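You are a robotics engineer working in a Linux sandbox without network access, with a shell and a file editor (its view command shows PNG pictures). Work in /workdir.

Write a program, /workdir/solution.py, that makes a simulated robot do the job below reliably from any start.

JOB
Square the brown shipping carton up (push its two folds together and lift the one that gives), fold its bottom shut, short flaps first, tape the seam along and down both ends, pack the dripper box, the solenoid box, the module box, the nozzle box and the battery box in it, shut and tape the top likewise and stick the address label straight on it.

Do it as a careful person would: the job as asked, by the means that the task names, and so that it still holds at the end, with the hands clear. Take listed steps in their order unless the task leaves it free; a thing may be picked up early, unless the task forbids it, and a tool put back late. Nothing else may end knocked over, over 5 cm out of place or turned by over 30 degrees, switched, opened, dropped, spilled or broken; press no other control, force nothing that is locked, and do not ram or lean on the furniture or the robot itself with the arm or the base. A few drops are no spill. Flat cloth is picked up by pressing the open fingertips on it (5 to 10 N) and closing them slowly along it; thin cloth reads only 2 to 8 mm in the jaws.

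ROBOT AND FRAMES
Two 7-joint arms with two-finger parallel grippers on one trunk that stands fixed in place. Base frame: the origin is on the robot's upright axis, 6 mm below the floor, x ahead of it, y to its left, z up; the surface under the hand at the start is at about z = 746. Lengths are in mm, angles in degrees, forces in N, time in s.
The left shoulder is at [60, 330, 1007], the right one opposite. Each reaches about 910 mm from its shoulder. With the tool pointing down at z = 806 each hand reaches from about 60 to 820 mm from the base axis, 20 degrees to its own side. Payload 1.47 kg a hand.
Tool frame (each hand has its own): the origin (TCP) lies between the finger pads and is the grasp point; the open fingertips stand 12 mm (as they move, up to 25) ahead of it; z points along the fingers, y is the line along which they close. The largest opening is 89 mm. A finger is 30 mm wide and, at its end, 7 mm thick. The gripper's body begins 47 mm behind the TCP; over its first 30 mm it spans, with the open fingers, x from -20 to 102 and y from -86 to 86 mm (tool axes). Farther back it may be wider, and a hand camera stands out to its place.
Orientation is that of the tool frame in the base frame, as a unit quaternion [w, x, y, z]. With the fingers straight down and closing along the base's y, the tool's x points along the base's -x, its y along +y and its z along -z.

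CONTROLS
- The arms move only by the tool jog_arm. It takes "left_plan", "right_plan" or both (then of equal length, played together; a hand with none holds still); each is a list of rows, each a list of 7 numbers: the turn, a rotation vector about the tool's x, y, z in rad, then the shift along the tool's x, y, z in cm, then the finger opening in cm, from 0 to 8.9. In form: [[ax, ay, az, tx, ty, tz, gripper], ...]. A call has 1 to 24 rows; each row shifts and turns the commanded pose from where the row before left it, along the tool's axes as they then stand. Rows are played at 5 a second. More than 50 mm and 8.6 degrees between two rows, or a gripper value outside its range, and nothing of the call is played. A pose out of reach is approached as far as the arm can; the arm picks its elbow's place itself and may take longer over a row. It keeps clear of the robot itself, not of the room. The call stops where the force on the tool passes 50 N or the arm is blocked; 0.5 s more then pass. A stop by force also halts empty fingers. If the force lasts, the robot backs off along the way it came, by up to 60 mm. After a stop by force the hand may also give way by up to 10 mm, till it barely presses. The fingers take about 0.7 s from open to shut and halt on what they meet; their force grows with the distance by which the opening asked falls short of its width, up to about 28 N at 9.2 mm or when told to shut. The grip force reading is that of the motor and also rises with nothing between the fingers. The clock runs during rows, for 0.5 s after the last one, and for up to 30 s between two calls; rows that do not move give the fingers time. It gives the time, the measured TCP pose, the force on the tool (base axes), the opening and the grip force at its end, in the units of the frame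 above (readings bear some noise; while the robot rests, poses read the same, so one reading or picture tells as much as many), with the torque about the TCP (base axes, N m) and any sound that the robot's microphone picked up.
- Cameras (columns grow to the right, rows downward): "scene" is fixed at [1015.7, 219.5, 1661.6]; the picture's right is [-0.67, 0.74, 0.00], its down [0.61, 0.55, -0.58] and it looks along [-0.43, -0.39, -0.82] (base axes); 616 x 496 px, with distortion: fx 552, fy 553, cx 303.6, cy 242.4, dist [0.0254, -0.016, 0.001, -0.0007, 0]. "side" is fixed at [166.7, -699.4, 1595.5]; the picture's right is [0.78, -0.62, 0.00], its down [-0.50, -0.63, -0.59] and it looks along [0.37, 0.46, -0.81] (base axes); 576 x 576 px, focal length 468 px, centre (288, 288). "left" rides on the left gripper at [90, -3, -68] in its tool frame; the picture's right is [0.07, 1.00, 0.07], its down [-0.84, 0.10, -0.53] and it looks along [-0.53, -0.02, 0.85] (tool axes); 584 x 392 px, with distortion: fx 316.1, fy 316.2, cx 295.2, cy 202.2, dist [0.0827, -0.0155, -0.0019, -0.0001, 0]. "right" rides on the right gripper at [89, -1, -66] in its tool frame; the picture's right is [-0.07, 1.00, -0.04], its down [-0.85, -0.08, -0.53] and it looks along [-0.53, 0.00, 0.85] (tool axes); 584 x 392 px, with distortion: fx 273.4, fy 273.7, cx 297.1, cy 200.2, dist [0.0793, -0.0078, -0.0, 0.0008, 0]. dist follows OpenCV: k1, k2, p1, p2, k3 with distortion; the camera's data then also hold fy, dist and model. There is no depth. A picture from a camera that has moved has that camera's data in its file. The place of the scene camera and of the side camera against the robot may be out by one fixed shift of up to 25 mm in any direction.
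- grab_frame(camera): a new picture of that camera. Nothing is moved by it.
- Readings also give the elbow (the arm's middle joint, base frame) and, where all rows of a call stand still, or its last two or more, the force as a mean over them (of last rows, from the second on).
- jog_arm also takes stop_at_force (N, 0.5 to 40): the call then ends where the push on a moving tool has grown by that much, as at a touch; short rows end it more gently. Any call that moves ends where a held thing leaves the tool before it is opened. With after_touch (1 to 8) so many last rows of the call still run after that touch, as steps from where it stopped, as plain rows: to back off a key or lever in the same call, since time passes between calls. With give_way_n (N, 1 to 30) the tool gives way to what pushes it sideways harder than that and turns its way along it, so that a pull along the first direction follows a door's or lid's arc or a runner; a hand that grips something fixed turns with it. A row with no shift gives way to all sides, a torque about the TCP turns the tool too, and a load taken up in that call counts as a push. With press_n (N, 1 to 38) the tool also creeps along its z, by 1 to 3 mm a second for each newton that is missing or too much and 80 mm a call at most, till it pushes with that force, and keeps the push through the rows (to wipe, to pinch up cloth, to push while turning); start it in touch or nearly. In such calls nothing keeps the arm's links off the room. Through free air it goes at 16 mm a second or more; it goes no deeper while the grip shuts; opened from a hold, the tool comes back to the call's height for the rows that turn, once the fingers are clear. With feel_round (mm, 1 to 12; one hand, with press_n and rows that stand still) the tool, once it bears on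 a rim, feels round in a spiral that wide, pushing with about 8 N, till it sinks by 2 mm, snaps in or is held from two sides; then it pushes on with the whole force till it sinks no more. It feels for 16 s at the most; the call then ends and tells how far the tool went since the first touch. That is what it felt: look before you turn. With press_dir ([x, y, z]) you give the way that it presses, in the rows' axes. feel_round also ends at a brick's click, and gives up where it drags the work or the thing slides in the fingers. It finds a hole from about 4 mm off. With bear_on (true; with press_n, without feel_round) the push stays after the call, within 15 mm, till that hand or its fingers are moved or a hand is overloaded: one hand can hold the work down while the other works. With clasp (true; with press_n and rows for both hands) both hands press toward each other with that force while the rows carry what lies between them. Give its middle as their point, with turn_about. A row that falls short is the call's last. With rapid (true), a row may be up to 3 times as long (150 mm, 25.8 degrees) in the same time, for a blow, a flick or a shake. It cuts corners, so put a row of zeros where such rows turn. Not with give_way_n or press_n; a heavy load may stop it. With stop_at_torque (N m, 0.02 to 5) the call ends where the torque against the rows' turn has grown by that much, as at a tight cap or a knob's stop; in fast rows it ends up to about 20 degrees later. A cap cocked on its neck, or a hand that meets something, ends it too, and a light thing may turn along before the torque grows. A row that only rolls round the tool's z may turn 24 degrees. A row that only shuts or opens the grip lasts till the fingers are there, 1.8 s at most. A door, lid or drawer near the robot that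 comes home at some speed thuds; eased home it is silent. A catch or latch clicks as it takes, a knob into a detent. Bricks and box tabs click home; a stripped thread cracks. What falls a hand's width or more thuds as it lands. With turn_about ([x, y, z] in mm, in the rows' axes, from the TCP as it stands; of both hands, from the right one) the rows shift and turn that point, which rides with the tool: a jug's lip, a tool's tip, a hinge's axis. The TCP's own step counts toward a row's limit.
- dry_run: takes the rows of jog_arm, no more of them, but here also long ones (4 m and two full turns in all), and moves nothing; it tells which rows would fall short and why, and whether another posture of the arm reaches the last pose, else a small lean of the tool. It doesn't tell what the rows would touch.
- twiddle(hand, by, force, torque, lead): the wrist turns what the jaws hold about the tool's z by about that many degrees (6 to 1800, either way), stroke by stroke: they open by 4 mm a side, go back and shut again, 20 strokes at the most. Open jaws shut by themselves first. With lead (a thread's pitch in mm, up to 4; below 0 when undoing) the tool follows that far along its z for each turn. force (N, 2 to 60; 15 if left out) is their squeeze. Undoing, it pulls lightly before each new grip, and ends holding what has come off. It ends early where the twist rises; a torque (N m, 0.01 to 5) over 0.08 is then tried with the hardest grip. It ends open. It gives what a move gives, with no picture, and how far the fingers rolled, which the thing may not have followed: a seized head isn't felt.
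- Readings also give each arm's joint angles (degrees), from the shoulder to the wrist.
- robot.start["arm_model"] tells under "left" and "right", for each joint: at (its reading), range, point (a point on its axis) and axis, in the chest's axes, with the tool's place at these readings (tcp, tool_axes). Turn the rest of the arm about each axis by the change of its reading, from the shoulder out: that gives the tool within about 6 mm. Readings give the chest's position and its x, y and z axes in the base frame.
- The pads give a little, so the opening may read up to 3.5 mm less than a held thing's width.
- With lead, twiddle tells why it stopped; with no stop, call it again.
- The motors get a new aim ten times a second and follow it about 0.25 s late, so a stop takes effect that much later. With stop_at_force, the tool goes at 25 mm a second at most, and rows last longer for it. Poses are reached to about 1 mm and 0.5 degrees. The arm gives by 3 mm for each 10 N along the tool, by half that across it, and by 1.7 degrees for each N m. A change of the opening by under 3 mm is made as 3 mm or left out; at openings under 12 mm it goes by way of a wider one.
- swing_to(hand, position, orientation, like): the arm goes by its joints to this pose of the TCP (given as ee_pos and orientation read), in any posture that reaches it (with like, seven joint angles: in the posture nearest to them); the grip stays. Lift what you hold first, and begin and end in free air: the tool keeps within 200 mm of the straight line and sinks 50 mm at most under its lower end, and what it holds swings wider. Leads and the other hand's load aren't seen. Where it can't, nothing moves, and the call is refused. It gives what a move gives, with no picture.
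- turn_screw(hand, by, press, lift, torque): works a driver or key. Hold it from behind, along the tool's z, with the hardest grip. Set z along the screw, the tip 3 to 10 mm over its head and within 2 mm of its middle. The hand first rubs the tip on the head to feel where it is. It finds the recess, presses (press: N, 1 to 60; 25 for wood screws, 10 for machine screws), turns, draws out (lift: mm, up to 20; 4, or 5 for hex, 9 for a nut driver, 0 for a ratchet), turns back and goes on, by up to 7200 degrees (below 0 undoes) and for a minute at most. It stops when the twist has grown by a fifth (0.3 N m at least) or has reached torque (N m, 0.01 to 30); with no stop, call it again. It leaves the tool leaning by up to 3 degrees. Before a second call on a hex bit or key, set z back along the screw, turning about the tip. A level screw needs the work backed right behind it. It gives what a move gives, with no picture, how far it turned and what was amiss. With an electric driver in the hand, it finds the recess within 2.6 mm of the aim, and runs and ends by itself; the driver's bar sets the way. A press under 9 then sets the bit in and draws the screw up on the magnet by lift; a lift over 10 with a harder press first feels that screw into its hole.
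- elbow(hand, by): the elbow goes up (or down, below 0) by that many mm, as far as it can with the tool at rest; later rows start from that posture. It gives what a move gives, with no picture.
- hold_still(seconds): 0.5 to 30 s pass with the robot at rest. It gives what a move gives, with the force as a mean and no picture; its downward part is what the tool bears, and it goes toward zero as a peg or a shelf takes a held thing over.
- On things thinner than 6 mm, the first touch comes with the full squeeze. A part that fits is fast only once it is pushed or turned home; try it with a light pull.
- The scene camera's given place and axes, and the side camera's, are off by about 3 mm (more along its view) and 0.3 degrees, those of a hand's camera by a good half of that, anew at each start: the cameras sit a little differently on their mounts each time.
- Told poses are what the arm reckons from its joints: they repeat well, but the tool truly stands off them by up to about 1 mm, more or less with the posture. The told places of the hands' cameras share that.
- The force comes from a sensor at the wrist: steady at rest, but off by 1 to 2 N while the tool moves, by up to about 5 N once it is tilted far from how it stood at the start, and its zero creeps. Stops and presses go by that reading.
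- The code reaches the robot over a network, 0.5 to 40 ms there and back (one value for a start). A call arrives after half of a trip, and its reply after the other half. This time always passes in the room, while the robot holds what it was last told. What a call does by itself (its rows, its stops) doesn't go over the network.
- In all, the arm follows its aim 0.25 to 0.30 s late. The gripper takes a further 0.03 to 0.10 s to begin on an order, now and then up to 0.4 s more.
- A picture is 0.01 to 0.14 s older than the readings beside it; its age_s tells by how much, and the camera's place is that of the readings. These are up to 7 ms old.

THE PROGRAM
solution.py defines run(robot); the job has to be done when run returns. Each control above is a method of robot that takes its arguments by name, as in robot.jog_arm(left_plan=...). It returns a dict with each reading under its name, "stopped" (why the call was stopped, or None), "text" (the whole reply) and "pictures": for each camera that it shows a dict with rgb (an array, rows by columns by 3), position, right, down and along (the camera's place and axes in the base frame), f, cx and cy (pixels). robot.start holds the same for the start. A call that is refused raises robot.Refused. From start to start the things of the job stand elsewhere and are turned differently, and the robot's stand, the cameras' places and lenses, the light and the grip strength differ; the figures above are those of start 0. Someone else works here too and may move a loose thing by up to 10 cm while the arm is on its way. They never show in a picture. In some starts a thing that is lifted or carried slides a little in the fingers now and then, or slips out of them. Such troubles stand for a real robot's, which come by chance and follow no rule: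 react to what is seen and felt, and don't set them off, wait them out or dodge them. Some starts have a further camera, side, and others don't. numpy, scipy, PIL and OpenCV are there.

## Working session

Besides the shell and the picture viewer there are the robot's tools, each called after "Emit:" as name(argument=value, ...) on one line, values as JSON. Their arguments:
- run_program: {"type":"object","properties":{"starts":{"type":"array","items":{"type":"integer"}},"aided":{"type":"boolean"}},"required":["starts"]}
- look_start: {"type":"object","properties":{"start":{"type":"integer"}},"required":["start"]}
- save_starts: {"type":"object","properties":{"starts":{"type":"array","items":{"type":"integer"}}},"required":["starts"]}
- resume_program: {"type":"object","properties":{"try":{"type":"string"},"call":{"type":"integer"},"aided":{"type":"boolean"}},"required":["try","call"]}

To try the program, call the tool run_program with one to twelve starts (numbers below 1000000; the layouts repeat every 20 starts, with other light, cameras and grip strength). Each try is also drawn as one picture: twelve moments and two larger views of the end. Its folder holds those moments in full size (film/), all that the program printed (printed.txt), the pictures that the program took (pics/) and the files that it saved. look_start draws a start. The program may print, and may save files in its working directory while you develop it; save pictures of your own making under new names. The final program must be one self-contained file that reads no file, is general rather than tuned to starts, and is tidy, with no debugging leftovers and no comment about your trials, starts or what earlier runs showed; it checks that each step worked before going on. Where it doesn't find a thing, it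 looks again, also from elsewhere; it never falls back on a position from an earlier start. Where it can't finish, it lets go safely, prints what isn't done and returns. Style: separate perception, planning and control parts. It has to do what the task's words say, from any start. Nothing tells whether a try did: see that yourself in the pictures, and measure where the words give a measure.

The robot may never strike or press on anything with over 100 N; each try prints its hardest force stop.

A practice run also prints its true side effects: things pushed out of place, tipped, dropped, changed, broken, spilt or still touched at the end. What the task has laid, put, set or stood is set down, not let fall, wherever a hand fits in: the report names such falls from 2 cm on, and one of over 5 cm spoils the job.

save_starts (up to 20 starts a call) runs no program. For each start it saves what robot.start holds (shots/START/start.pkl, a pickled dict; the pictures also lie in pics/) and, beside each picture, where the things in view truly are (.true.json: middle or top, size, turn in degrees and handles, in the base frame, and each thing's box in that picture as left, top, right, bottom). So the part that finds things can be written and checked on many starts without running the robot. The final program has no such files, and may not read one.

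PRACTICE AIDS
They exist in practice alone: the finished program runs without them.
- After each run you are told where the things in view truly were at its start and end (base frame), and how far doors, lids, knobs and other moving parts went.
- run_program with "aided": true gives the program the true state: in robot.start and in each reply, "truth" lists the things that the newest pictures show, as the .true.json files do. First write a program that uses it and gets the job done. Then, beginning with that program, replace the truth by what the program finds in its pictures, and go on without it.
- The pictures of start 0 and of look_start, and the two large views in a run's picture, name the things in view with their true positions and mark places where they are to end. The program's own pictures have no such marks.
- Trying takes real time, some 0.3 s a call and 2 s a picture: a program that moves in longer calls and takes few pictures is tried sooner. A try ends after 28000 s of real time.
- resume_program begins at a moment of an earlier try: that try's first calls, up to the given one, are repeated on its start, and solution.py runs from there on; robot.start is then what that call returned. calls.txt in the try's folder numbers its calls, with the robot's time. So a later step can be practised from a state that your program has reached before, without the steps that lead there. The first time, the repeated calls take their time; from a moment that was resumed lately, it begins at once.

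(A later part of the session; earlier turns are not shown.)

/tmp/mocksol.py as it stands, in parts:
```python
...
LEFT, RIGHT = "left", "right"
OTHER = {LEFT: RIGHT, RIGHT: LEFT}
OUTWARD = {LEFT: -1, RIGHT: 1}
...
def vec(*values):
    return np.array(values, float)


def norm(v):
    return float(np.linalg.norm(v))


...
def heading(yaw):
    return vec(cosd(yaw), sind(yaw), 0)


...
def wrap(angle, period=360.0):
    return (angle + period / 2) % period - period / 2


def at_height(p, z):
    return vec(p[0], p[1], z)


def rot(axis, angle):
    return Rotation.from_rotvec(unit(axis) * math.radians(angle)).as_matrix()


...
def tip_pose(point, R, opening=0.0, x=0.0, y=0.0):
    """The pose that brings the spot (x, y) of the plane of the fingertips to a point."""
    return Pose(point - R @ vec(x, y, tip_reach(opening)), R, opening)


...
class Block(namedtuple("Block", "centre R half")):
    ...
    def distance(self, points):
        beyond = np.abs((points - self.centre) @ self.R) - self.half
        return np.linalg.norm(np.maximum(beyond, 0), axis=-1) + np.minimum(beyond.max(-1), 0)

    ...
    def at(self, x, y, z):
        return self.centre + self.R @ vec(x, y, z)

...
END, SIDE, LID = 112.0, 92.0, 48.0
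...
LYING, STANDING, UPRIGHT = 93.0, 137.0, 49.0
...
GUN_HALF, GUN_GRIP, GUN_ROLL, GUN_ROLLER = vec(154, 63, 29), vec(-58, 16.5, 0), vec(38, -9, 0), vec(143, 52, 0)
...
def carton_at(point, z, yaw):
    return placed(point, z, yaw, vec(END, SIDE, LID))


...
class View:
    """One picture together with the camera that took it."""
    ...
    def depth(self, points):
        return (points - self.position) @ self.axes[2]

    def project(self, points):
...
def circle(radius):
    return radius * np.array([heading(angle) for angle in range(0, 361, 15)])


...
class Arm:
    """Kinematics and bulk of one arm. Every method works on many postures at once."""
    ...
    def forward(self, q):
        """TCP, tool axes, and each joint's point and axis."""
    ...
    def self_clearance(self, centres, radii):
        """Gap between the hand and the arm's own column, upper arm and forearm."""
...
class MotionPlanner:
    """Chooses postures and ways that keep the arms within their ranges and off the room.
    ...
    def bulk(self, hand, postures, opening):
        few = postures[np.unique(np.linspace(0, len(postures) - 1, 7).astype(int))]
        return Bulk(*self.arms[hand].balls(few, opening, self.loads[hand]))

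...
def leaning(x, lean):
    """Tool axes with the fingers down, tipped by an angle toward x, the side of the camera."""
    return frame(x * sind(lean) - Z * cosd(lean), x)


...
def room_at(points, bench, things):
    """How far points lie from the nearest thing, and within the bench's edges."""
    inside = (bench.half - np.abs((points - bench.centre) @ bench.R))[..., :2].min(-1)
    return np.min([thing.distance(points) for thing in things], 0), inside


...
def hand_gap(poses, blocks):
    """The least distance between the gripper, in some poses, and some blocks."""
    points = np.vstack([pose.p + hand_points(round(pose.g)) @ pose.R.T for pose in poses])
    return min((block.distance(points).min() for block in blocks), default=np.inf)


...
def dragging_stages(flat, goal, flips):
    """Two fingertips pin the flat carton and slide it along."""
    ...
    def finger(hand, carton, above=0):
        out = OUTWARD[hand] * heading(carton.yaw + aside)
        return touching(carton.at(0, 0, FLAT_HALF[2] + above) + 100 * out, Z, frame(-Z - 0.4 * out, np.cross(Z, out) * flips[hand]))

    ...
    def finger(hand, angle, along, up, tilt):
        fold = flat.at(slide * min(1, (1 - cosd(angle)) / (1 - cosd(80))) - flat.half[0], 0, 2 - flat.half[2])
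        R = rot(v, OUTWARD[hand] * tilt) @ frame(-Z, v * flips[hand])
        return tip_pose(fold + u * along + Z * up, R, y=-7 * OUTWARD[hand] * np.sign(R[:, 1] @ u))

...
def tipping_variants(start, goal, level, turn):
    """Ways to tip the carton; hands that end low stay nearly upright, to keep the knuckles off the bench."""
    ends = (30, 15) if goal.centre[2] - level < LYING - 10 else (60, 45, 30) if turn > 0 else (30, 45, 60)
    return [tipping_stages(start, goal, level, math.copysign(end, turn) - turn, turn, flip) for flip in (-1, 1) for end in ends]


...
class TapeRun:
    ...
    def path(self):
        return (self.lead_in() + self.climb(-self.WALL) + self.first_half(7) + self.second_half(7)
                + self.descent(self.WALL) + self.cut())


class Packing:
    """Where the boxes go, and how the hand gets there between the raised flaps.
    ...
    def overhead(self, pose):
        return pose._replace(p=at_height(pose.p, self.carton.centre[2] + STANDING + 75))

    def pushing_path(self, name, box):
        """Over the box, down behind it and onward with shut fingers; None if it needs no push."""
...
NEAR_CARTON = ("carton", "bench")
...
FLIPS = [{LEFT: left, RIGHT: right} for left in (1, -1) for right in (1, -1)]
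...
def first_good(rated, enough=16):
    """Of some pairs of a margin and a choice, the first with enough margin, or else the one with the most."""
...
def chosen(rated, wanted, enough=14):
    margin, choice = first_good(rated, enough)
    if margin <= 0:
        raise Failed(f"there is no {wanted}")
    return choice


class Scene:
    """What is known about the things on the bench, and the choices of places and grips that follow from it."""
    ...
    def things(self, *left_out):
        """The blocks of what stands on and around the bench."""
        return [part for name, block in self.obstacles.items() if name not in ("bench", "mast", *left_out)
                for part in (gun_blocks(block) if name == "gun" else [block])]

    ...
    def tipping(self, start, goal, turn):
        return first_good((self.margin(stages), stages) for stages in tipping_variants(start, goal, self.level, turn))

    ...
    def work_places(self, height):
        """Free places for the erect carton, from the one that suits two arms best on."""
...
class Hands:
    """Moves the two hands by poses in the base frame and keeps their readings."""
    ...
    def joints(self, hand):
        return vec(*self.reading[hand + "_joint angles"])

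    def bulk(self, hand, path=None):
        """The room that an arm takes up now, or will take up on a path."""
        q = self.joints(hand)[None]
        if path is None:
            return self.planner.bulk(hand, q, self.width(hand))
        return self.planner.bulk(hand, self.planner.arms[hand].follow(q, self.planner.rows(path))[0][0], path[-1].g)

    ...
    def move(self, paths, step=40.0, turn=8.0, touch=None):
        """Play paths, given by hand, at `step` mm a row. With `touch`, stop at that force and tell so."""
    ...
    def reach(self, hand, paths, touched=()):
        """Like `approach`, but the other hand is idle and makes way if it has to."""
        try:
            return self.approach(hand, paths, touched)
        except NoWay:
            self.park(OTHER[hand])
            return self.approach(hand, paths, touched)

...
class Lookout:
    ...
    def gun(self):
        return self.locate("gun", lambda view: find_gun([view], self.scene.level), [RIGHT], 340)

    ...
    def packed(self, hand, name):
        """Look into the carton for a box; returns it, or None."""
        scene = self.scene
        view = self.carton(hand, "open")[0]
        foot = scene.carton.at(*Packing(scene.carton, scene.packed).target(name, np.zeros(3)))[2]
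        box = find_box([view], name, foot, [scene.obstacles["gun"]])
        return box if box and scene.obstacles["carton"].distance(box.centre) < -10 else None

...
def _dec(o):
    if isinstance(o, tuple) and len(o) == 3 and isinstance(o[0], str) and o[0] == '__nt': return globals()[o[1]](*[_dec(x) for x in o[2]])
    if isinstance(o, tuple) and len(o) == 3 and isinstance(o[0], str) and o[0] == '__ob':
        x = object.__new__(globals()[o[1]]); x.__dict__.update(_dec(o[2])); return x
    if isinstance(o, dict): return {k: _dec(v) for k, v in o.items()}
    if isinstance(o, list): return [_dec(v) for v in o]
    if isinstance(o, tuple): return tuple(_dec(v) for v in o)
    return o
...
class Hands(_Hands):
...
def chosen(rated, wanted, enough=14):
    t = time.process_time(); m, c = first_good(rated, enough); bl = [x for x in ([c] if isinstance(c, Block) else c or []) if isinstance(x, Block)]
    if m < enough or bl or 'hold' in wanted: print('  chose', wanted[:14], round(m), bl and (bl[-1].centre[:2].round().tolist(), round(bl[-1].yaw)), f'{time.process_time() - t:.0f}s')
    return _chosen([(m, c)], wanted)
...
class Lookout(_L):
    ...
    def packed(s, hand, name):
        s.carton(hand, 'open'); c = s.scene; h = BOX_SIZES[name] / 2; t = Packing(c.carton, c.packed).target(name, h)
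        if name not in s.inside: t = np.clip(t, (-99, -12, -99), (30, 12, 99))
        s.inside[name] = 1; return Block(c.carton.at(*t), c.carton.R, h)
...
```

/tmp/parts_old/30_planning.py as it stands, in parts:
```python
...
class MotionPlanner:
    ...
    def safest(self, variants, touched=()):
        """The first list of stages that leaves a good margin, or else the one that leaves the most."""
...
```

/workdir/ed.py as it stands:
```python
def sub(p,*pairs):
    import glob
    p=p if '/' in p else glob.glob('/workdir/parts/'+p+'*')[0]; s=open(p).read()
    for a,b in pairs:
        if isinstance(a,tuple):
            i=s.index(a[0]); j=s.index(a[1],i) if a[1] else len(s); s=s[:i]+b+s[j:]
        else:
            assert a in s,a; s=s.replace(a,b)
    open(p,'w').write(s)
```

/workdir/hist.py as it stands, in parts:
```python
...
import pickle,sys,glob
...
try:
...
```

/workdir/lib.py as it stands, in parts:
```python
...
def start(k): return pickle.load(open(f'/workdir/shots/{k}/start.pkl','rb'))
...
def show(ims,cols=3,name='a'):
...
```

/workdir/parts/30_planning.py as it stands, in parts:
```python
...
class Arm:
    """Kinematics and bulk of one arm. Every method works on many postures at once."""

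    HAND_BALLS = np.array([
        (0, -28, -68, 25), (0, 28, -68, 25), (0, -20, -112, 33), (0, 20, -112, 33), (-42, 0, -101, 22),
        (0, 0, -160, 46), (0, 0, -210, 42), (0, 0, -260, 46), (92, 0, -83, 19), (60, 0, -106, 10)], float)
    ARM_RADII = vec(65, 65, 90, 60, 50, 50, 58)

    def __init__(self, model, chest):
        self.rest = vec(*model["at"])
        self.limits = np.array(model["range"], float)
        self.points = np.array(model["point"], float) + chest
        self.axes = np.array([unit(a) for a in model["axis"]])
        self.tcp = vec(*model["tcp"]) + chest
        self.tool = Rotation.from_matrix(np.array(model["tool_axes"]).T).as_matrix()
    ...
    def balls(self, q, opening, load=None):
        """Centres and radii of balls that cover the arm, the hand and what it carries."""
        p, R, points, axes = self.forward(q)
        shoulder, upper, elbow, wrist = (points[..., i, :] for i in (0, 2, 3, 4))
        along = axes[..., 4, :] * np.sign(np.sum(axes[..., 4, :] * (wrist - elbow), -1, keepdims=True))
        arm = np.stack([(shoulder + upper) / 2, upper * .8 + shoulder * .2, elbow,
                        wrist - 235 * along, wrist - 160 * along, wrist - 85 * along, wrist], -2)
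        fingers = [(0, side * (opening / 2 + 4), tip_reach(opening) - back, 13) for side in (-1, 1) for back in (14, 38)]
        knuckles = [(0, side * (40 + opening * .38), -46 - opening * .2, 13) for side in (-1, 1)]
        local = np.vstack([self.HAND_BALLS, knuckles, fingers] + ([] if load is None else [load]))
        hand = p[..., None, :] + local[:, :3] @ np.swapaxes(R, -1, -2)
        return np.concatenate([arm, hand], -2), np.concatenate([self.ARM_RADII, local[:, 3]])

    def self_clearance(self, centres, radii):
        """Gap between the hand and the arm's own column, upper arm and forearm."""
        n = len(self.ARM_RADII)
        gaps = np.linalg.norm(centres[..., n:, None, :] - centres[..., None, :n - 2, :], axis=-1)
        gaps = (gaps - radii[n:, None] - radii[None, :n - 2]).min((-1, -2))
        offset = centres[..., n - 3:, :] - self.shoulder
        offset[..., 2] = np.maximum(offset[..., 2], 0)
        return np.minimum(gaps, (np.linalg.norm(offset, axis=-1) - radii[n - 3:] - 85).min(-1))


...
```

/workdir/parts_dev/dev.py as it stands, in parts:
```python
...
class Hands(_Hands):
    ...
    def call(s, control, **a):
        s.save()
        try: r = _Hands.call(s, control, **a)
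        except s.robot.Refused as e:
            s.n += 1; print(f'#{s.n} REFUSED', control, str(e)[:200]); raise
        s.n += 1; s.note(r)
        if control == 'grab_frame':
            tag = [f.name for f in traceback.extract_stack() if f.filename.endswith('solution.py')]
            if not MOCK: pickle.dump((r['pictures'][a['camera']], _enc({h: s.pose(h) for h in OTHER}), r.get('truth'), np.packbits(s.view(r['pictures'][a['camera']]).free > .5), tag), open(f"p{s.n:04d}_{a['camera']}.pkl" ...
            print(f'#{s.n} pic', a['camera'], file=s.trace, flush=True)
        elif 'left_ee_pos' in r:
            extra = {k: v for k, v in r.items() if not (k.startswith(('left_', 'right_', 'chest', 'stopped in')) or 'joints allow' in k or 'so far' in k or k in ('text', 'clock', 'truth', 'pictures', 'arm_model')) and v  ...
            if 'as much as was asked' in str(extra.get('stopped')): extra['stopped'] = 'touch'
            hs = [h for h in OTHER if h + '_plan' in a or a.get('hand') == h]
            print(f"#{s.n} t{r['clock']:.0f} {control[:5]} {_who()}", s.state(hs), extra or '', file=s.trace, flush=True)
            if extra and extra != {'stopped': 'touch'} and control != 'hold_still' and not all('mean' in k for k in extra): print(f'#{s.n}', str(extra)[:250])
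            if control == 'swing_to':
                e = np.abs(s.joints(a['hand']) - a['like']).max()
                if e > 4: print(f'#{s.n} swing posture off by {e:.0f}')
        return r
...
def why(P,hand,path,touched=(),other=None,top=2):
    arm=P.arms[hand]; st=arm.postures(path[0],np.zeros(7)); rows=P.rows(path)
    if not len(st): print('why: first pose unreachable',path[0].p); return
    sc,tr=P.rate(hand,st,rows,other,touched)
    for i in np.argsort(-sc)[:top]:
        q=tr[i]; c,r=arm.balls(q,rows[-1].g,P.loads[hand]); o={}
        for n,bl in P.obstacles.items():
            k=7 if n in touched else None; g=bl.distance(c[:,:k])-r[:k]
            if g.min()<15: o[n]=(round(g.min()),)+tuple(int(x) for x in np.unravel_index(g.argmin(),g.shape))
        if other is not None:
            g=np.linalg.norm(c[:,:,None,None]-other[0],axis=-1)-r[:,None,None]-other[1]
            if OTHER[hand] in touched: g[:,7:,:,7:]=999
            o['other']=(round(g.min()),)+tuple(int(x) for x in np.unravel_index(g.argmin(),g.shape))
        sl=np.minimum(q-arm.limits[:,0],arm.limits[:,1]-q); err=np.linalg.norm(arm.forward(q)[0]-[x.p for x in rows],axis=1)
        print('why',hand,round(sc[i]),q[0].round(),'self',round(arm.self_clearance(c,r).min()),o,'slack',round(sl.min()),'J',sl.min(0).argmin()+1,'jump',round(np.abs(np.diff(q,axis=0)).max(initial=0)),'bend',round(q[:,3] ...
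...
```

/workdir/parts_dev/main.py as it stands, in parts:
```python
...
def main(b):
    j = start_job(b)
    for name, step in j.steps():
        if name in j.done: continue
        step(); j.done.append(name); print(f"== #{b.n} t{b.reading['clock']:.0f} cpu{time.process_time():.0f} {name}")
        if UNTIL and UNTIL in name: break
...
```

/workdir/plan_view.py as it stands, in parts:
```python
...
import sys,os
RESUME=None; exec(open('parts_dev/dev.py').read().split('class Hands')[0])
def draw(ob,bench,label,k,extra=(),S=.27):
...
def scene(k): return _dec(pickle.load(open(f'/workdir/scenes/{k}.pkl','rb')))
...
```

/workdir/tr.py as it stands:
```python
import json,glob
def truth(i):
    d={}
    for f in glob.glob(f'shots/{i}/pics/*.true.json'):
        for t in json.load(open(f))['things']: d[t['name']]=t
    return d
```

```bash
cd /workdir && python3 - <<'E'
from ed import sub
sub('40',('def squaring_stages(flat, slide, flips):','''def fold_offsets(flat, things):
    """For each hand, how far from the middle of its fold the fingers have the best room."""
    def room(hand, offset):
        point = flat.at(OUTWARD[hand] * (flat.half[0] + 14), offset, -flat.half[2])
        return min(hand_gap([tip_pose(point, leaning(flat.R[:, 1], 0))], things), 12)

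    return {hand: max((0, -24, 24), key=partial(room, hand)) for hand in OTHER}


def squaring_stages(flat, slide, flips, offsets):'''),
('- flat.half[0], 0, 2 - flat.half[2])','- flat.half[0], offsets[hand], 2 - flat.half[2])'),
('''        u = heading(start.yaw + wrap(goal.yaw - start.yaw) * share)
        up = rot(-u, azimuth + turn * share) @ Z
        centre = at_height(start.centre + (goal.centre - start.centre) * share, z)
''','''        u = heading(start.yaw + wrap(goal.yaw - start.yaw) * min(1, 2 * share))
        up = rot(-u, azimuth + turn * share) @ Z
        centre = at_height(start.centre + (goal.centre - start.centre) * min(1, 2 * share), z)
'''),
("        return [finger(-6, over), finger(-6, 6), finger(length, 6), finger(length - 8, 6), finger(length - 20, over)]",
"        path = [finger(-6, over), finger(-6, 6), finger(length, 6), finger(length - 8, 6), finger(length - 20, over)]\n        return [self.overhead(path[0]), *path, self.overhead(path[-1])]"))
sub('45',(('        def rated():\n            for slide','    def dragging'),'''        goals, offsets = list(itertools.islice(self.work_places(STANDING), 2)), fold_offsets(flat, self.things("carton"))

        def rated():
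            for slide in (130, 80):
                tube = carton_at(flat.at(slide + 30 + END - flat.half[0], 0, 0), self.level + LYING, flat.yaw)
                if abs(wrap(flat.yaw + 85)) < 42 and room_at(tube.centre, self.bench, [flat])[1] > 105:
                    margin, stages = self.safest(squaring_stages(flat, slide, flips, offsets) for flips in FLIPS)
                    if margin > 0:
                        yield min(margin, first_good(self.tipping(tube, goal, 90) for goal in goals)[0]), (stages, tube)

        return first_good(rated(), 10)

'''),
('''    # ---- the carton ----
''','''    def safest(self, variants):
        return first_good((self.margin(stages), stages) for stages in variants)

    # ---- the carton ----
'''),
('''                    ways = (dragging_stages(flat, goal, flips) for flips in FLIPS)
                    ease, stages = first_good((self.margin(stages), stages) for stages in ways)
''','''                    ease, stages = self.safest(dragging_stages(flat, goal, flips) for flips in FLIPS)
'''),
('first_good((self.margin(stages), stages) for stages in tipping_variants(start, goal, self.level, turn))','self.safest(tipping_variants(start, goal, self.level, turn))'),
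('np.minimum(flat.distance(points) - 1, 8)','np.minimum(flat.distance(points) - 4, 2)'),
('4 * (hand_gap(paths[LEFT] + paths[RIGHT], self.things("carton")) - 2)','3 * (hand_gap(paths[LEFT] + paths[RIGHT], self.things("carton")) - 1)'))
sub('10',('(((-154, -16), (3, 30)), ((-18, 94), (-63, 52)), ((94, 156), (0, 65)))]','(((-154, -16), (3, 30)), ((-17, 93), (-39, 45)), ((8, 68), (-64, 45)), ((93, 156), (0, 65)))]'))
sub('60',(('            hands.reach(hand, [[packing.overhead(push[0])','        scene.packed[name] = box'),'''            hand = chosen(((hands.planner.margin(pusher, push, NEAR_CARTON), pusher) for pusher in (hand, OTHER[hand])),
                          f"way to push the {name} box into place", 5)
            hands.reach(hand, [push], NEAR_CARTON)
            hands.move({hand: push[1]}, step=30)
            blocked = hands.move({hand: push[2]}, step=10, touch=5)
            hands.move({hand: push[1] if blocked else push[3:-1]}, step=10)
            hands.move({hand: push[0 if blocked else -1]})
'''),('''            packing = Packing(scene.carton, scene.packed)
            push = packing.pushing_path(name, box)
''','''            push = Packing(scene.carton, scene.packed).pushing_path(name, box)
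'''))
E
time N=2 ./mk 0 1 3 5 6 7 8 9 11 12 13 14 15 16 18 19
```

```text
--- 0 == #278 t577 cpu11 stick the label on  S  16 ([480, -225], -85) 1s; U 18 ([480, -225], -85) 1s;
--- 1 == #298 t620 cpu46 stick the label on  room to square 26 ([460, -286], -102) 1s; S  14 ([420, -195], -75) 0s; U 18 ([450, -270], -90) 30s;
--- 3 == #282 t581 cpu15 stick the label on  room to square 23 ([480, -129], -82) 1s; S  22 ([480, -165], -80) 0s; U 18 ([450, -135], -80) 5s;
--- 5 == #282 t588 cpu17 stick the label on  S  18 ([480, -165], -80) 0s; U 18 ([450, -195], -90) 8s;
--- 6 == #299 t614 cpu24 stick the label on  room to square 23 ([527, -245], -83) 1s; S  22 ([480, -165], -80) 1s; U 15 ([450, -225], -75) 11s; way to get hol 27 [] 0s;
--- 7 == #291 t615 cpu19 stick the label on  room to square 23 ([475, -229], -82) 1s; S  22 ([480, -165], -80) 0s; U 19 ([450, -225], -95) 9s;
--- 8 == #281 t601 cpu37 stick the label on  S  24 ([465, -210], -85) 1s; U 15 ([390, -285], -90) 27s;
--- 9 == #278 t579 cpu21 stick the label on  S  21 ([465, -210], -80) 2s; U 16 ([465, -225], -90) 9s;
--- 11 == #256 t519 cpu97 fold the top shut  room to square 28 ([523, -244], -106) 4s; S  12 ([540, -165], -80) 27s; U 13 ([525, -165], -90) 54s; way to get hol 29 [] 0s;
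why right -1 [  44.  -41.  -42.  141.  -55.   36. -147.] self 94 {'other': (-1, 26, 14, 0, 2)} slack 28 J 7 jump 12 bend 64 lost 0 / 43
EXC tape:2036 > lay_tape:2013 > _approach:2268 > approach:1639 NoWay('the right arm finds no clear way')
--- 12 == #281 t583 cpu34 stick the label on  S  25 ([465, -210], -85) 1s; U 18 ([450, -255], -85) 23s;
--- 13 == #111 t257 cpu8 turn the carton over  S  22 ([480, -165], -80) 1s; U 16 ([480, -135], -85) 2s;
#116 {'left hand out of reach': 1}
EXC pack:2103 > <lambda>:2316 > bring_in:2092 > lift_box:2052 > move:1551 Failed('left hand out of reach')
--- 14 == #277 t581 cpu16 stick the label on  S  16 ([465, -225], -80) 4s; U 17 ([450, -165], -80) 1s;
--- 15 == #3 t6 cpu0 survey the bench  room to square 0 [] 1s;
EXC square:1915 > <lambda>:2316 > open_up:1902 > drag:1884 > dragging:1382 > chosen:2295 > chosen:1310 Failed('there is no room to square the carton')
--- 16 == #278 t585 cpu9 stick the label on  S  22 ([465, -105], -80) 0s; U 17 ([465, -105], -80) 1s;
--- 18 == #298 t631 cpu92 stick the label on  room to square 17 ([412, -351], -108) 16s; S  6 ([435, -315], -85) 28s; U 13 ([465, -285], -85) 34s; room to clasp  13 [] 0s;
--- 19 == #284 t600 cpu14 stick the label on  room to square 24 ([462, -137], -77) 1s; S  22 ([480, -165], -80) 1s; U 17 ([450, -165], -85) 1s;
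real	4m24.881s
user	7m38.293s
sys	0m2.810s
```

```bash
cd /workdir; python3 - <<'E'
s=open('parts_dev/main.py').read()
s+='''_fc = fit_carton
def fit_carton(view, state, guess):
    r = _fc(view, state, guess); d = r and ((r[0].centre - guess.centre) @ guess.R)[:2]
    if not r or min(fit_carton.q) < .75 or norm(d) > 4 or abs(r[1]) > 2: print('  fit', state, np.round(fit_carton.q, 2).tolist(), d, r and np.array([r[0].yaw - guess.yaw, r[1]]))
    return r
_fg = fit_held_gun
def fit_held_gun(view, gun):
    r = _fg(view, gun); print('  held', r and (r.at(*GUN_ROLLER) - gun.at(*GUN_ROLLER)) @ gun.R); return r
'''
s=s.replace('''print(f"== #{b.n} t{b.reading['clock']:.0f} cpu{time.process_time():.0f} {name}")''','''print(f"== #{b.n} cpu{time.process_time():.0f} {name}" if MOCK else f"#{b.n} {name.replace(' the', '')[:10]};", end='\\n' if MOCK else ' ')''')
open('parts_dev/main.py','w').write(s)
from ed import sub
sub('parts_dev/dev.py',("if extra and extra != {'stopped': 'touch'} and","if extra and extra not in ({'stopped': 'touch'}, {'heard': 'rip'}) and"))
E
./b ""
```

```text
(no output)
```

Emit:
run_program(starts=[42,43], aided=true)

```text
start 42: the program ran to its end; ended at 212 s after 108 calls; force stops 0; side effects: pk gun is still touched; picture: runs/045_start42/film.png
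truly, at the start (base frame, mm): brown shipping carton middle [443.0, -189.0, 732.0], turned -88.0 degrees; dripper box middle [364.0, 100.0, 750.0], turned -92.0 degrees; brown shipping carton inside top [403.0, -190.0, 824.0], turned -88.0 degrees; solenoid box middle [390.0, 282.0, 752.0], turned 84.0 degrees; module box middle [434.0, 75.0, 747.0], turned 68.0 degrees; nozzle box middle [558.0, 97.0, 745.0], turned -40.0 degrees; battery box middle [467.0, 176.0, 741.0], turned 158.0 degrees; address label middle [687.0, 145.0, 806.0], turned -102.0 degrees; brown shipping carton left wall middle [442.0, -169.0, 739.0], turned to 2.0 degrees (shut 90.0, open 0.0); brown shipping carton left top flap middle [529.0, -165.0, 739.0], turned to 0.0 degrees (shut 90.0, open 0.0); brown shipping carton front top flap middle [534.0, -185.0, 732.0], turned to 0.0 degrees (shut 90.0, open 0.0); brown shipping carton back wall middle [450.0, -369.0, 742.0], turned to 178.0 degrees (shut 90.0, open 0.0); brown shipping carton left bottom flap middle [354.0, -172.0, 739.0], turned to 0.0 degrees (shut 90.0, open 0.0); brown shipping carton back top flap middle [541.0, -365.0, 742.0], turned to 0.0 degrees (shut 90.0, open 0.0); brown shipping carton front bottom flap middle [351.0, -193.0, 732.0], turned to 0.0 degrees (shut 90.0, open 0.0); brown shipping carton right wall middle [451.0, -389.0, 735.0], turned to 2.0 degrees (shut 90.0, open 0.0)
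truly, at the end (base frame, mm): brown shipping carton middle [398.0, -182.0, 867.0], turned -79.0 degrees; dripper box middle [364.0, 100.0, 750.0], turned -92.0 degrees; brown shipping carton inside top [488.0, -164.0, 906.0], turned -79.0 degrees; solenoid box middle [390.0, 282.0, 752.0], turned 84.0 degrees; module box middle [434.0, 75.0, 747.0], turned 68.0 degrees; nozzle box middle [558.0, 97.0, 745.0], turned -40.0 degrees; battery box middle [467.0, 176.0, 741.0], turned 158.0 degrees; address label middle [687.0, 145.0, 806.0], turned -102.0 degrees; brown shipping carton left bottom flap middle [475.0, -100.0, 909.0], turned to 90.0 degrees (shut 90.0, open 0.0); red tape gun middle [495.0, -193.0, 1071.0], turned -72.0 degrees; brown shipping carton left wall middle [466.0, -55.0, 867.0], turned to 89.2 degrees (shut 90.0, open 0.0); brown shipping carton back bottom flap middle [534.0, -157.0, 912.0], turned to 90.3 degrees (shut 90.0, open 0.0); brown shipping carton front bottom flap middle [443.0, -173.0, 912.0], turned to 90.3 degrees (shut 90.0, open 0.0); brown shipping carton back wall middle [578.0, -148.0, 867.0], turned to 90.8 degrees (shut 90.0, open 0.0); brown shipping carton right bottom flap middle [502.0, -230.0, 909.0], turned to 90.0 degrees (shut 90.0, open 0.0); brown shipping carton left top flap middle [466.0, -55.0, 779.0], turned to -0.0 degrees (shut 90.0, open 0.0)
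truly, parts that move: brown shipping carton left wall turns from 90 (shut) to 0 (open) degrees: 2 at the start, 2 to 135 on the way, 89.2 at the end; brown shipping carton left top flap turns from 90 (shut) to 0 (open) degrees: 0 at the start, 0 to 0 on the way, -0 at the end; brown shipping carton front top flap turns from 90 (shut) to 0 (open) degrees: 0 at the start, 0 to 0 on the way, 0 at the end; brown shipping carton back wall turns from 90 (shut) to 0 (open) degrees: 178 at the start, 45 to 178 on the way, 90.8 at the end; brown shipping carton left bottom flap turns from 90 (shut) to 0 (open) degrees: 0 at the start, 0 to 116.5 on the way, 90 at the end; brown shipping carton back top flap turns from 90 (shut) to 0 (open) degrees: 0 at the start, 0 to 1.8 on the way, 1.8 at the end; brown shipping carton front bottom flap turns from 90 (shut) to 0 (open) degrees: 0 at the start, 0 to 90.3 on the way, 90.3 at the end; brown shipping carton right wall turns from 90 (shut) to 0 (open) degrees: 2 at the start, 2 to 135 on the way, 89.1 at the end
#12 survey ben;   fit tube [0.81] [3.8 2.3] [-1.  -4.6]
#28 square car;   chose place to work  24 ([480.0, -165.0], -80) 1s
  fit open [0.78] [-1.1  6.7] [-0.5  1.1]
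#41 stand cart; #80 fold botto;   held [ 1.5 -2.3 -4.5]
#106 {'heard': 'rip, rip'}
#107 {'heard': 'rip, rip'}
#108 {'stopped': 'stopped in row 4 (left hand): the held thing left the tool; the commanded pose is now the measured one'}
EXC tape:2036 > lay_tape:2026 > move:1551 Slipped('stopped in row 4 (left hand): the held thing left the tool; the commanded pose is now the measured one')
#108 end, real 230s cpu 14s

start 43: the program ran to its end; ended at 244 s after 132 calls; force stops 0; side effects: pk gun is still touched; picture: runs/045_start43/film.png
truly, at the start (base frame, mm): brown shipping carton middle [497.0, -46.0, 741.0], turned -62.0 degrees; dripper box middle [673.0, 161.0, 761.0], turned 104.0 degrees; brown shipping carton inside top [462.0, -64.0, 833.0], turned -62.0 degrees; solenoid box middle [487.0, 274.0, 763.0], turned -43.0 degrees; module box middle [341.0, 185.0, 758.0], turned 37.0 degrees; nozzle box middle [314.0, 289.0, 755.0], turned -80.0 degrees; battery box middle [490.0, 144.0, 751.0], turned -137.0 degrees; address label middle [620.0, 275.0, 814.0], turned -79.0 degrees; brown shipping carton left bottom flap middle [410.0, -69.0, 748.0], turned to 0.0 degrees (shut 90.0, open 0.0); brown shipping carton left wall middle [488.0, -28.0, 748.0], turned to 2.0 degrees (shut 90.0, open 0.0); brown shipping carton front bottom flap middle [416.0, -88.0, 741.0], turned to 0.0 degrees (shut 90.0, open 0.0); brown shipping carton left top flap middle [565.0, 12.0, 748.0], turned to 0.0 degrees (shut 90.0, open 0.0); brown shipping carton front top flap middle [578.0, -4.0, 741.0], turned to 0.0 degrees (shut 90.0, open 0.0); brown shipping carton back bottom flap middle [499.0, -248.0, 751.0], turned to 0.0 degrees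 (shut 90.0, open 0.0); brown shipping carton back wall middle [580.0, -206.0, 751.0], turned to 178.0 degrees (shut 90.0, open 0.0); brown shipping carton right bottom flap middle [512.0, -264.0, 744.0], turned to -0.0 degrees (shut 90.0, open 0.0)
truly, at the end (base frame, mm): brown shipping carton middle [393.0, -181.0, 876.0], turned -80.0 degrees; dripper box middle [673.0, 161.0, 761.0], turned 104.0 degrees; brown shipping carton inside top [484.0, -166.0, 915.0], turned -80.0 degrees; solenoid box middle [487.0, 274.0, 763.0], turned -43.0 degrees; module box middle [341.0, 185.0, 758.0], turned 37.0 degrees; nozzle box middle [314.0, 289.0, 755.0], turned -80.0 degrees; battery box middle [490.0, 144.0, 751.0], turned -137.0 degrees; address label middle [620.0, 275.0, 814.0], turned -79.0 degrees; brown shipping carton left bottom flap middle [473.0, -100.0, 917.0], turned to 90.0 degrees (shut 90.0, open 0.0); red tape gun middle [490.0, -188.0, 1080.0], turned -77.0 degrees; brown shipping carton left wall middle [465.0, -55.0, 876.0], turned to 90.4 degrees (shut 90.0, open 0.0); brown shipping carton back bottom flap middle [529.0, -157.0, 921.0], turned to 90.3 degrees (shut 90.0, open 0.0); brown shipping carton front bottom flap middle [438.0, -174.0, 921.0], turned to 90.3 degrees (shut 90.0, open 0.0); brown shipping carton back wall middle [574.0, -149.0, 876.0], turned to 89.6 degrees (shut 90.0, open 0.0); brown shipping carton right bottom flap middle [494.0, -231.0, 917.0], turned to 90.0 degrees (shut 90.0, open 0.0); brown shipping carton left top flap middle [465.0, -55.0, 788.0], turned to -0.0 degrees (shut 90.0, open 0.0)
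truly, parts that move: brown shipping carton left bottom flap turns from 90 (shut) to 0 (open) degrees: 0 at the start, 0 to 114.6 on the way, 90 at the end; brown shipping carton left wall turns from 90 (shut) to 0 (open) degrees: 2 at the start, 2 to 135 on the way, 90.4 at the end; brown shipping carton front bottom flap turns from 90 (shut) to 0 (open) degrees: 0 at the start, 0 to 90.3 on the way, 90.3 at the end; brown shipping carton left top flap turns from 90 (shut) to 0 (open) degrees: 0 at the start, 0 to 0 on the way, -0 at the end; brown shipping carton front top flap turns from 90 (shut) to 0 (open) degrees: 0 at the start, 0 to 1.3 on the way, 1.3 at the end; brown shipping carton back bottom flap turns from 90 (shut) to 0 (open) degrees: 0 at the start, -1.3 to 90.3 on the way, 90.3 at the end; brown shipping carton back wall turns from 90 (shut) to 0 (open) degrees: 178 at the start, 45 to 178 on the way, 89.6 at the end; brown shipping carton right bottom flap turns from 90 (shut) to 0 (open) degrees: -0 at the start, -0.1 to 116.3 on the way, 90 at the end
#8 NOWAY right feel_level survey 8 now [  7. -27.  -5. 125.  22.  75. -94.] 136.0
why: first pose unreachable [725.8 -14.2 884.5]
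#8 NOWAY right feel_level survey 8 now [  7. -27.  -5. 125.  22.  75. -94.] 136.0
why: first pose unreachable [729.3 -33.9 884.5]
#8 NOWAY right feel_level survey 8 now [  7. -27.  -5. 125.  22.  75. -94.] 136.0
why: first pose unreachable [732.8 -53.6 884.5]
#12 survey ben;   chose room to square 23 ([496.0, -125.0], -82) 1s
#29 {'stopped': 'stopped in row 10 (left hand): the arm was blocked; the commanded pose is now the measured one', 'the left forearm leant on something, up to 30 N': ''}
trying again: stopped in row 10 (left hand): the arm was blocked; the commanded pose is now the measured one
  fit tube [0.83] [-12.7 -16.9] [-6.6 -4.8]
#47 square car;   chose place to work  22 ([480.0, -165.0], -80) 0s
  fit open [0.76] [ 2.8 11.2] [ 0.2 -0.1]
#62 stand cart;   fit shut [0.75] [-3.8 -6.2] [-0.3 -0.2]
#103 fold botto;   held [-1.4 -2.7 -3.2]
#130 {'heard': 'rip, rip, rip'}
#131 {'heard': 'rip, rip'}
#132 {'stopped': 'stopped in row 3 (left hand): the held thing left the tool; the commanded pose is now the measured one'}
EXC tape:2036 > lay_tape:2026 > move:1551 Slipped('stopped in row 3 (left hand): the held thing left the tool; the commanded pose is now the measured one')
#132 end, real 251s cpu 17s
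```

```bash
cd /workdir; grep -E '^#(1[4-9]|2[0-9]|3[0-9]|4[0-7]) ' runs/045_start43/trace.txt | cut -c1-170 | grep -v pic | sed -n '9,17p'; python3 hist.py 045_start43 14 47 carton | uniq -f1 | head -12; cat > st.py <<'E'
from plan_view import *
from plan_view import _dec
def state(run,n):
    f=open(f'runs/{run}/st2.pkl','rb'); pickle.load(f); rec=None
    try:
        while True:
            x=pickle.load(f)
            if x[0]==n: rec=x[1]
    except EOFError: pass
    aim,T,S,s0,ob,lo,rd,js=_dec(rec); P=MotionPlanner(s0); P.obstacles=ob; P.loads=lo; c=Scene(P); c.__dict__.update(js[1])
    h=object.__new__(Hands); h.reading=rd; h.planner=P; h.aim=aim; h.T=T; return h,c
if __name__=='__main__':
    h,c=state(sys.argv[1],int(sys.argv[2]))
    for hd in OTHER:
        C,r,_=h.bulk(hd); C=C[0]; D,s,_=h.bulk(OTHER[hd]); g=np.linalg.norm(C[:,None]-D[0],axis=-1)-r[:,None]-s
        print(hd,h.joints(hd),'elbow',C[2],'wrist',C[6],'self',round(h.planner.arms[hd].self_clearance(C,r)),'other',round(g.min()),{n:(round((b.distance(C)-r).min()),int((b.distance(C)-r).argmin())) for n,b in c.obstacles.items() if (b.distance(C)-r).min()<100})
E
python3 st.py 045_start43 29
```

```text
#24 t41 jog_a press_along.bear | r [ 555.6 -232.8  777.5] F[-0.1 -0.1  0.1] w0.0 
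#25 t42 jog_a press_along.bear | r [ 555.5 -232.8  776.9] F[-2.4 -0.3  5.4] w0.0 
#26 t43 jog_a press_along.bear | r [ 555.7 -232.8  776.7] F[-3.1 -0.5  7.2] w0.0 
#27 t46 jog_a press_along.move | l [515.4 -18.3 773.6] F[0.  1.5 5.5] w0.0 | r [ 481.1 -233.8  776.8] F[ 1.9 -1.5  7.8] w0.0 
#28 t47 jog_a drag.play | l [514.1 -17.9 866. ] F[ 0.1 -0.1  0. ] w0.0 | r [ 476.9 -233.4  866.4] F[ 0.1 -0.1  0. ] w0.0 
#29 t51 jog_a drag.park | l [ 446.4  283.8 1014.2] F[ 0.1 -0.1 -0.2] w0.0 {'stopped': 'stopped in row 10 (left hand): the arm was blocked; the commanded pose is now the m
#30 t51 jog_a clear_hands.withdraw | l [ 446.2  284.  1015.1] F[ 0.  -0.2 -0.2] w0.0 
#31 t54 jog_a clear_hands.withdraw | r [ 477.1 -232.9 1009.6] F[0. 0. 0.] w0.0 
#34 t60 swing open_up._approach_both | l [445.1  84.4 855.6] F[-0.1 -0.5 -0.3] w0.0 
23 c=[497, -46, 741] y-63.0 t0
24 c=[498, -46, 741] y-63.0 t0
26 c=[498, -46, 741] y-62.0 t0
27 c=[490, -39, 741] y-81.0 t0
37 c=[490, -39, 743] y-81.0 t1
38 c=[490, -38, 742] y-81.0 t1
39 c=[493, -59, 742] y-81.0 t1
40 c=[509, -158, 749] y-81.0 t4
41 c=[499, -190, 741] y-87.0 t0
42 c=[500, -190, 741] y-87.0 t0
43 c=[494, -195, 741] y-88.0 t0
44 c=[495, -195, 741] y-88.0 t0
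left [-114.2   34.5  128.   128.5  -20.2   70.8 -130. ] elbow [  40.6  474.  1266.7] wrist [ 369.1  351.  1251.3] self 135 other 463 {'wall': (40, 2)}
right [ 10.7  -2.   -5.1 139.9  33.   40.5  -9.6] elbow [ 102.2 -326.8 1301.6] wrist [ 387.9 -298.1 1099.3] self 114 other 463 {'carton': (91, 21)}
```

```bash
cd /workdir && python3 - <<'E'
from st import *
h,c=state('045_start43',29); w=c.obstacles['wall']; b=c.bench
print('wall',w.yaw,w.at(-w.half[0],0,0)@w.R[:,0],'bench',b.yaw,b.at(0,b.half[1],0)@b.R[:,1],c.level)
s=start(3); ims=[]
for cam in ('scene','side','left'):
    if cam not in s['pictures']: continue
    v=View(s['pictures'][cam]); im=v.rgb.copy(); d=w.at(-w.half[0],0,0)@w.R[:,0]
    for z in (6,c.level):
        P=np.array([w.R@vec(d,y,z) for y in range(-1000,500,50)]); P=P[v.depth(P)>100]
        cv2.polylines(im,[v.project(P).astype(np.int32)],False,(0,255,0),1)
    cv2.circle(im,tuple(v.project(vec(40,474,1267)).astype(int).tolist()),5,(255,0,0),-1); ims.append(im)
show(ims,3)
E
```

```text
wall 100.0 590.0000000000001 bench 9.999999999999998 520.0 738.9266670768726
```

View /workdir/v/a.png

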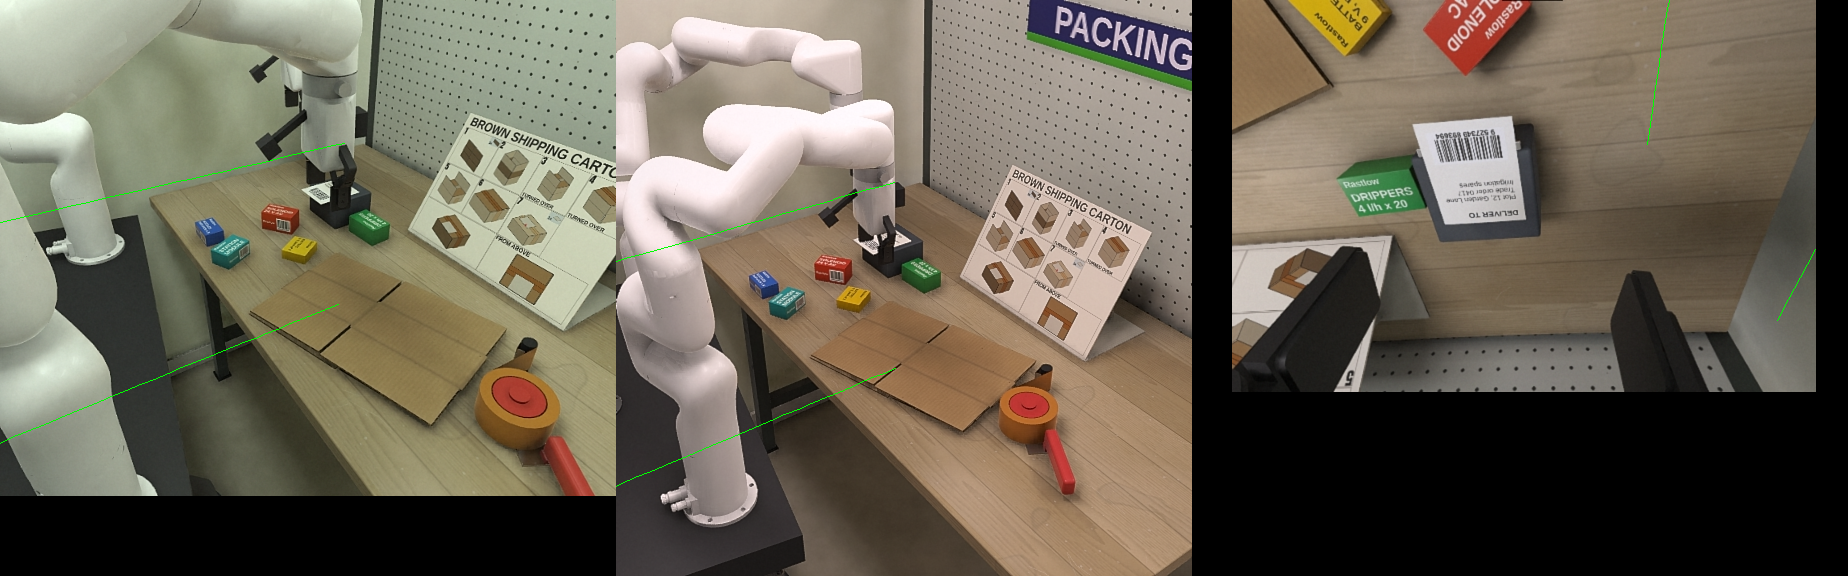

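```bash
cd /workdir && cat > t_arm.py <<'E'
from lib import *
ims=[]
for k,cam in ((3,'side'),(2,'scene'),(0,'scene')):
    s=start(k); h=Hands(NS(start=s)); v=View(s['pictures'][cam]); im=v.rgb.copy()
    for hd in OTHER:
        C,r,_=h.bulk(hd); _,_,P,A=h.planner.arms[hd].forward(h.joints(hd))
        for c,rr in list(zip(C[0],r))[:len(Arm.ARM_RADII)]:
            if v.depth(c)>150: cv2.circle(im,tuple(v.project(c).astype(int).tolist()),int(rr*v.K[0,0]/v.depth(c)),(0,200,0),1)
        for i in (1,3,5):
            if v.depth(P[i])>200:
                for t in (0,50,100): cv2.circle(im,tuple(v.project(P[i]+A[i]*t).astype(int).tolist()),3,(255,0,0) if t else (0,0,255),-1)
    ims.append(im)
show(ims,3)
a=h.planner.arms[LEFT]; _,_,P,A=a.forward(np.zeros(7)); print((P-a.shoulder).round().tolist(),A.round().tolist())
E
python3 t_arm.py; grep -h -B1 "leant" runs/01[45]*/printed.txt | cut -c1-60,250-420 | head -3; grep -l leant runs/*/printed.txt
```

```text
[[0.0, 0.0, 0.0], [0.0, 0.0, 0.0], [-0.0, 0.0, 293.0], [52.0, 0.0, 293.0], [-25.0, -0.0, 636.0], [-25.0, -0.0, 636.0], [-101.0, 0.0, 732.0]] [[0.0, 0.0, -1.0], [-0.0, 1.0, 0.0], [0.0, -0.0, -1.0], [0.0, 1.0, 0.0], [0.0, 0.0, -1.0], [0.0, 1.0, -0.0], [0.0, -0.0, -1.0]]
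runs/013_start16/printed.txt
runs/039_start2/printed.txt
runs/045_start43/printed.txt
```

View /workdir/v/a.png

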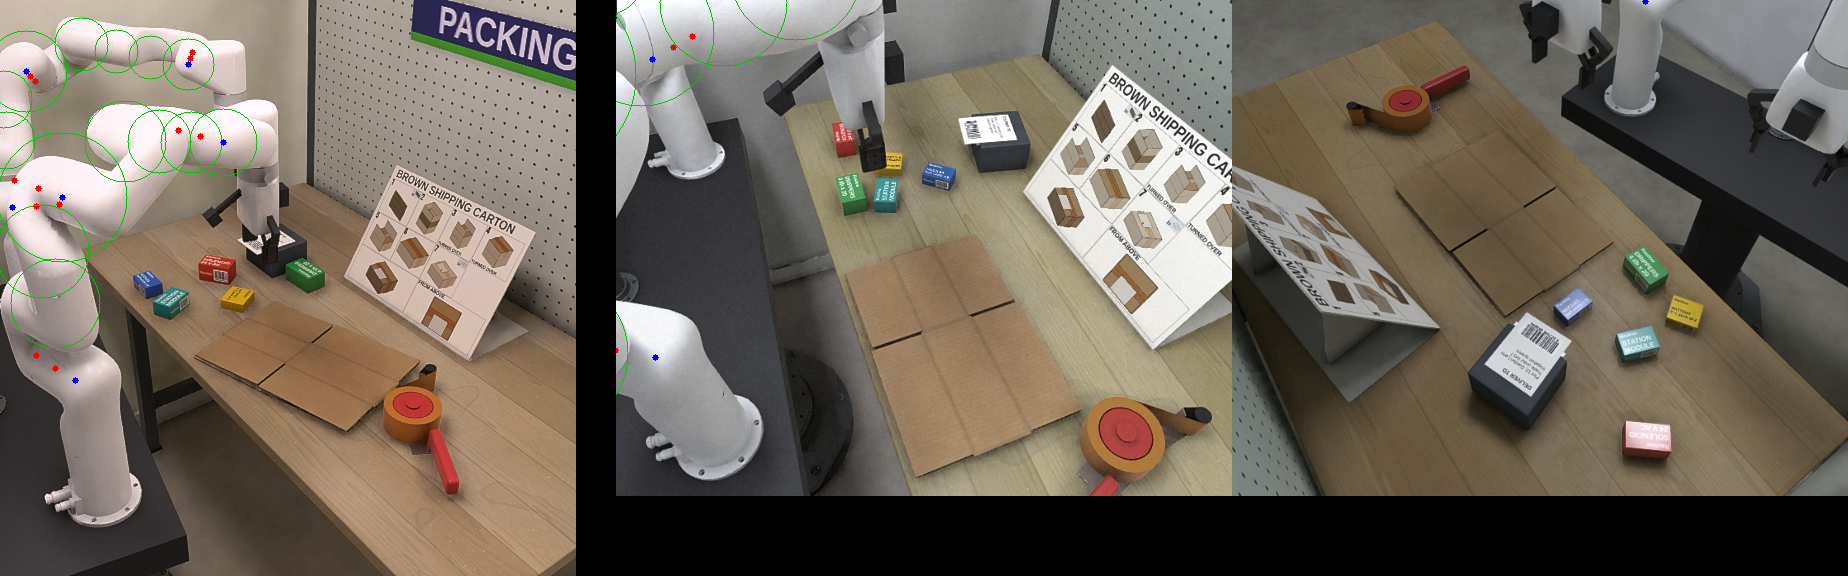

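```bash
cd /workdir && python3 - <<'E'
from ed import sub
sub('30',('ARM_RADII = vec(65, 65, 90, 60, 50, 50, 58)','ARM_RADII = vec(65, 62, 66, 55, 46, 52, 50, 50, 58, 50)'),
('''        arm = np.stack([(shoulder + upper) / 2, upper * .8 + shoulder * .2, elbow,
                        wrist - 235 * along, wrist - 160 * along, wrist - 85 * along, wrist], -2)
''','''        crank, tube = elbow - 75 * axes[..., 3, :], wrist - 235 * along
        arm = np.stack([(shoulder + upper) / 2, upper * .8 + shoulder * .2, elbow + 20 * axes[..., 3, :], crank, (crank + tube) / 2,
                        wrist - 275 * along, wrist - 200 * along, wrist - 110 * along, wrist, p - 290 * R[..., 2]], -2)
'''),
('centres[..., None, :n - 2, :]','centres[..., None, :n - 3, :]'),('radii[None, :n - 2]','radii[None, :n - 3]'),
('centres[..., n - 3:, :] - self.shoulder','centres[..., n - 4:, :] - self.shoulder'),('radii[n - 3:] - 85','radii[n - 4:] - 85'))
sub('parts_dev/dev.py',('k=7 if','k=10 if'),('g[:,7:,:,7:]','g[:,10:,:,10:]'))
E
sed -i "s/((3,'side'),(2,'scene'),(0,'scene'))/[(k,'side') for k in (3,5,9,10,12,16,23,25) if 'side' in start(k)['pictures']][:3]/; /^a=h/d; s/ims.append(im)/ims.append(im[:380])/" t_arm.py; python3 t_arm.py; python3 st.py 045_start43 29; grep -h leant runs/039*/printed.txt | cut -c1-200
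```

```text
left [-114.2   34.5  128.   128.5  -20.2   70.8 -130. ] elbow [  46.5  490.9 1257.8] wrist [ 195.1  437.2 1299.3] self 174 other 463 {'wall': (49, 2)}
right [ 10.7  -2.   -5.1 139.9  33.   40.5  -9.6] elbow [ 100.3 -306.9 1301.6] wrist [ 254.5 -311.7 1247.7] self 152 other 463 {'carton': (91, 24)}
#327 {'the left forearm leant on something, up to 16 N': ''}
#330 {'the left forearm leant on something, up to 11 N': ''}
#332 {'the left forearm leant on something, up to 12 N': ''}
#334 {'the left forearm leant on something, up to 18 N': ''}
#336 {'the left forearm leant on something, up to 16 N': '', 'heard': 'snap'}
```

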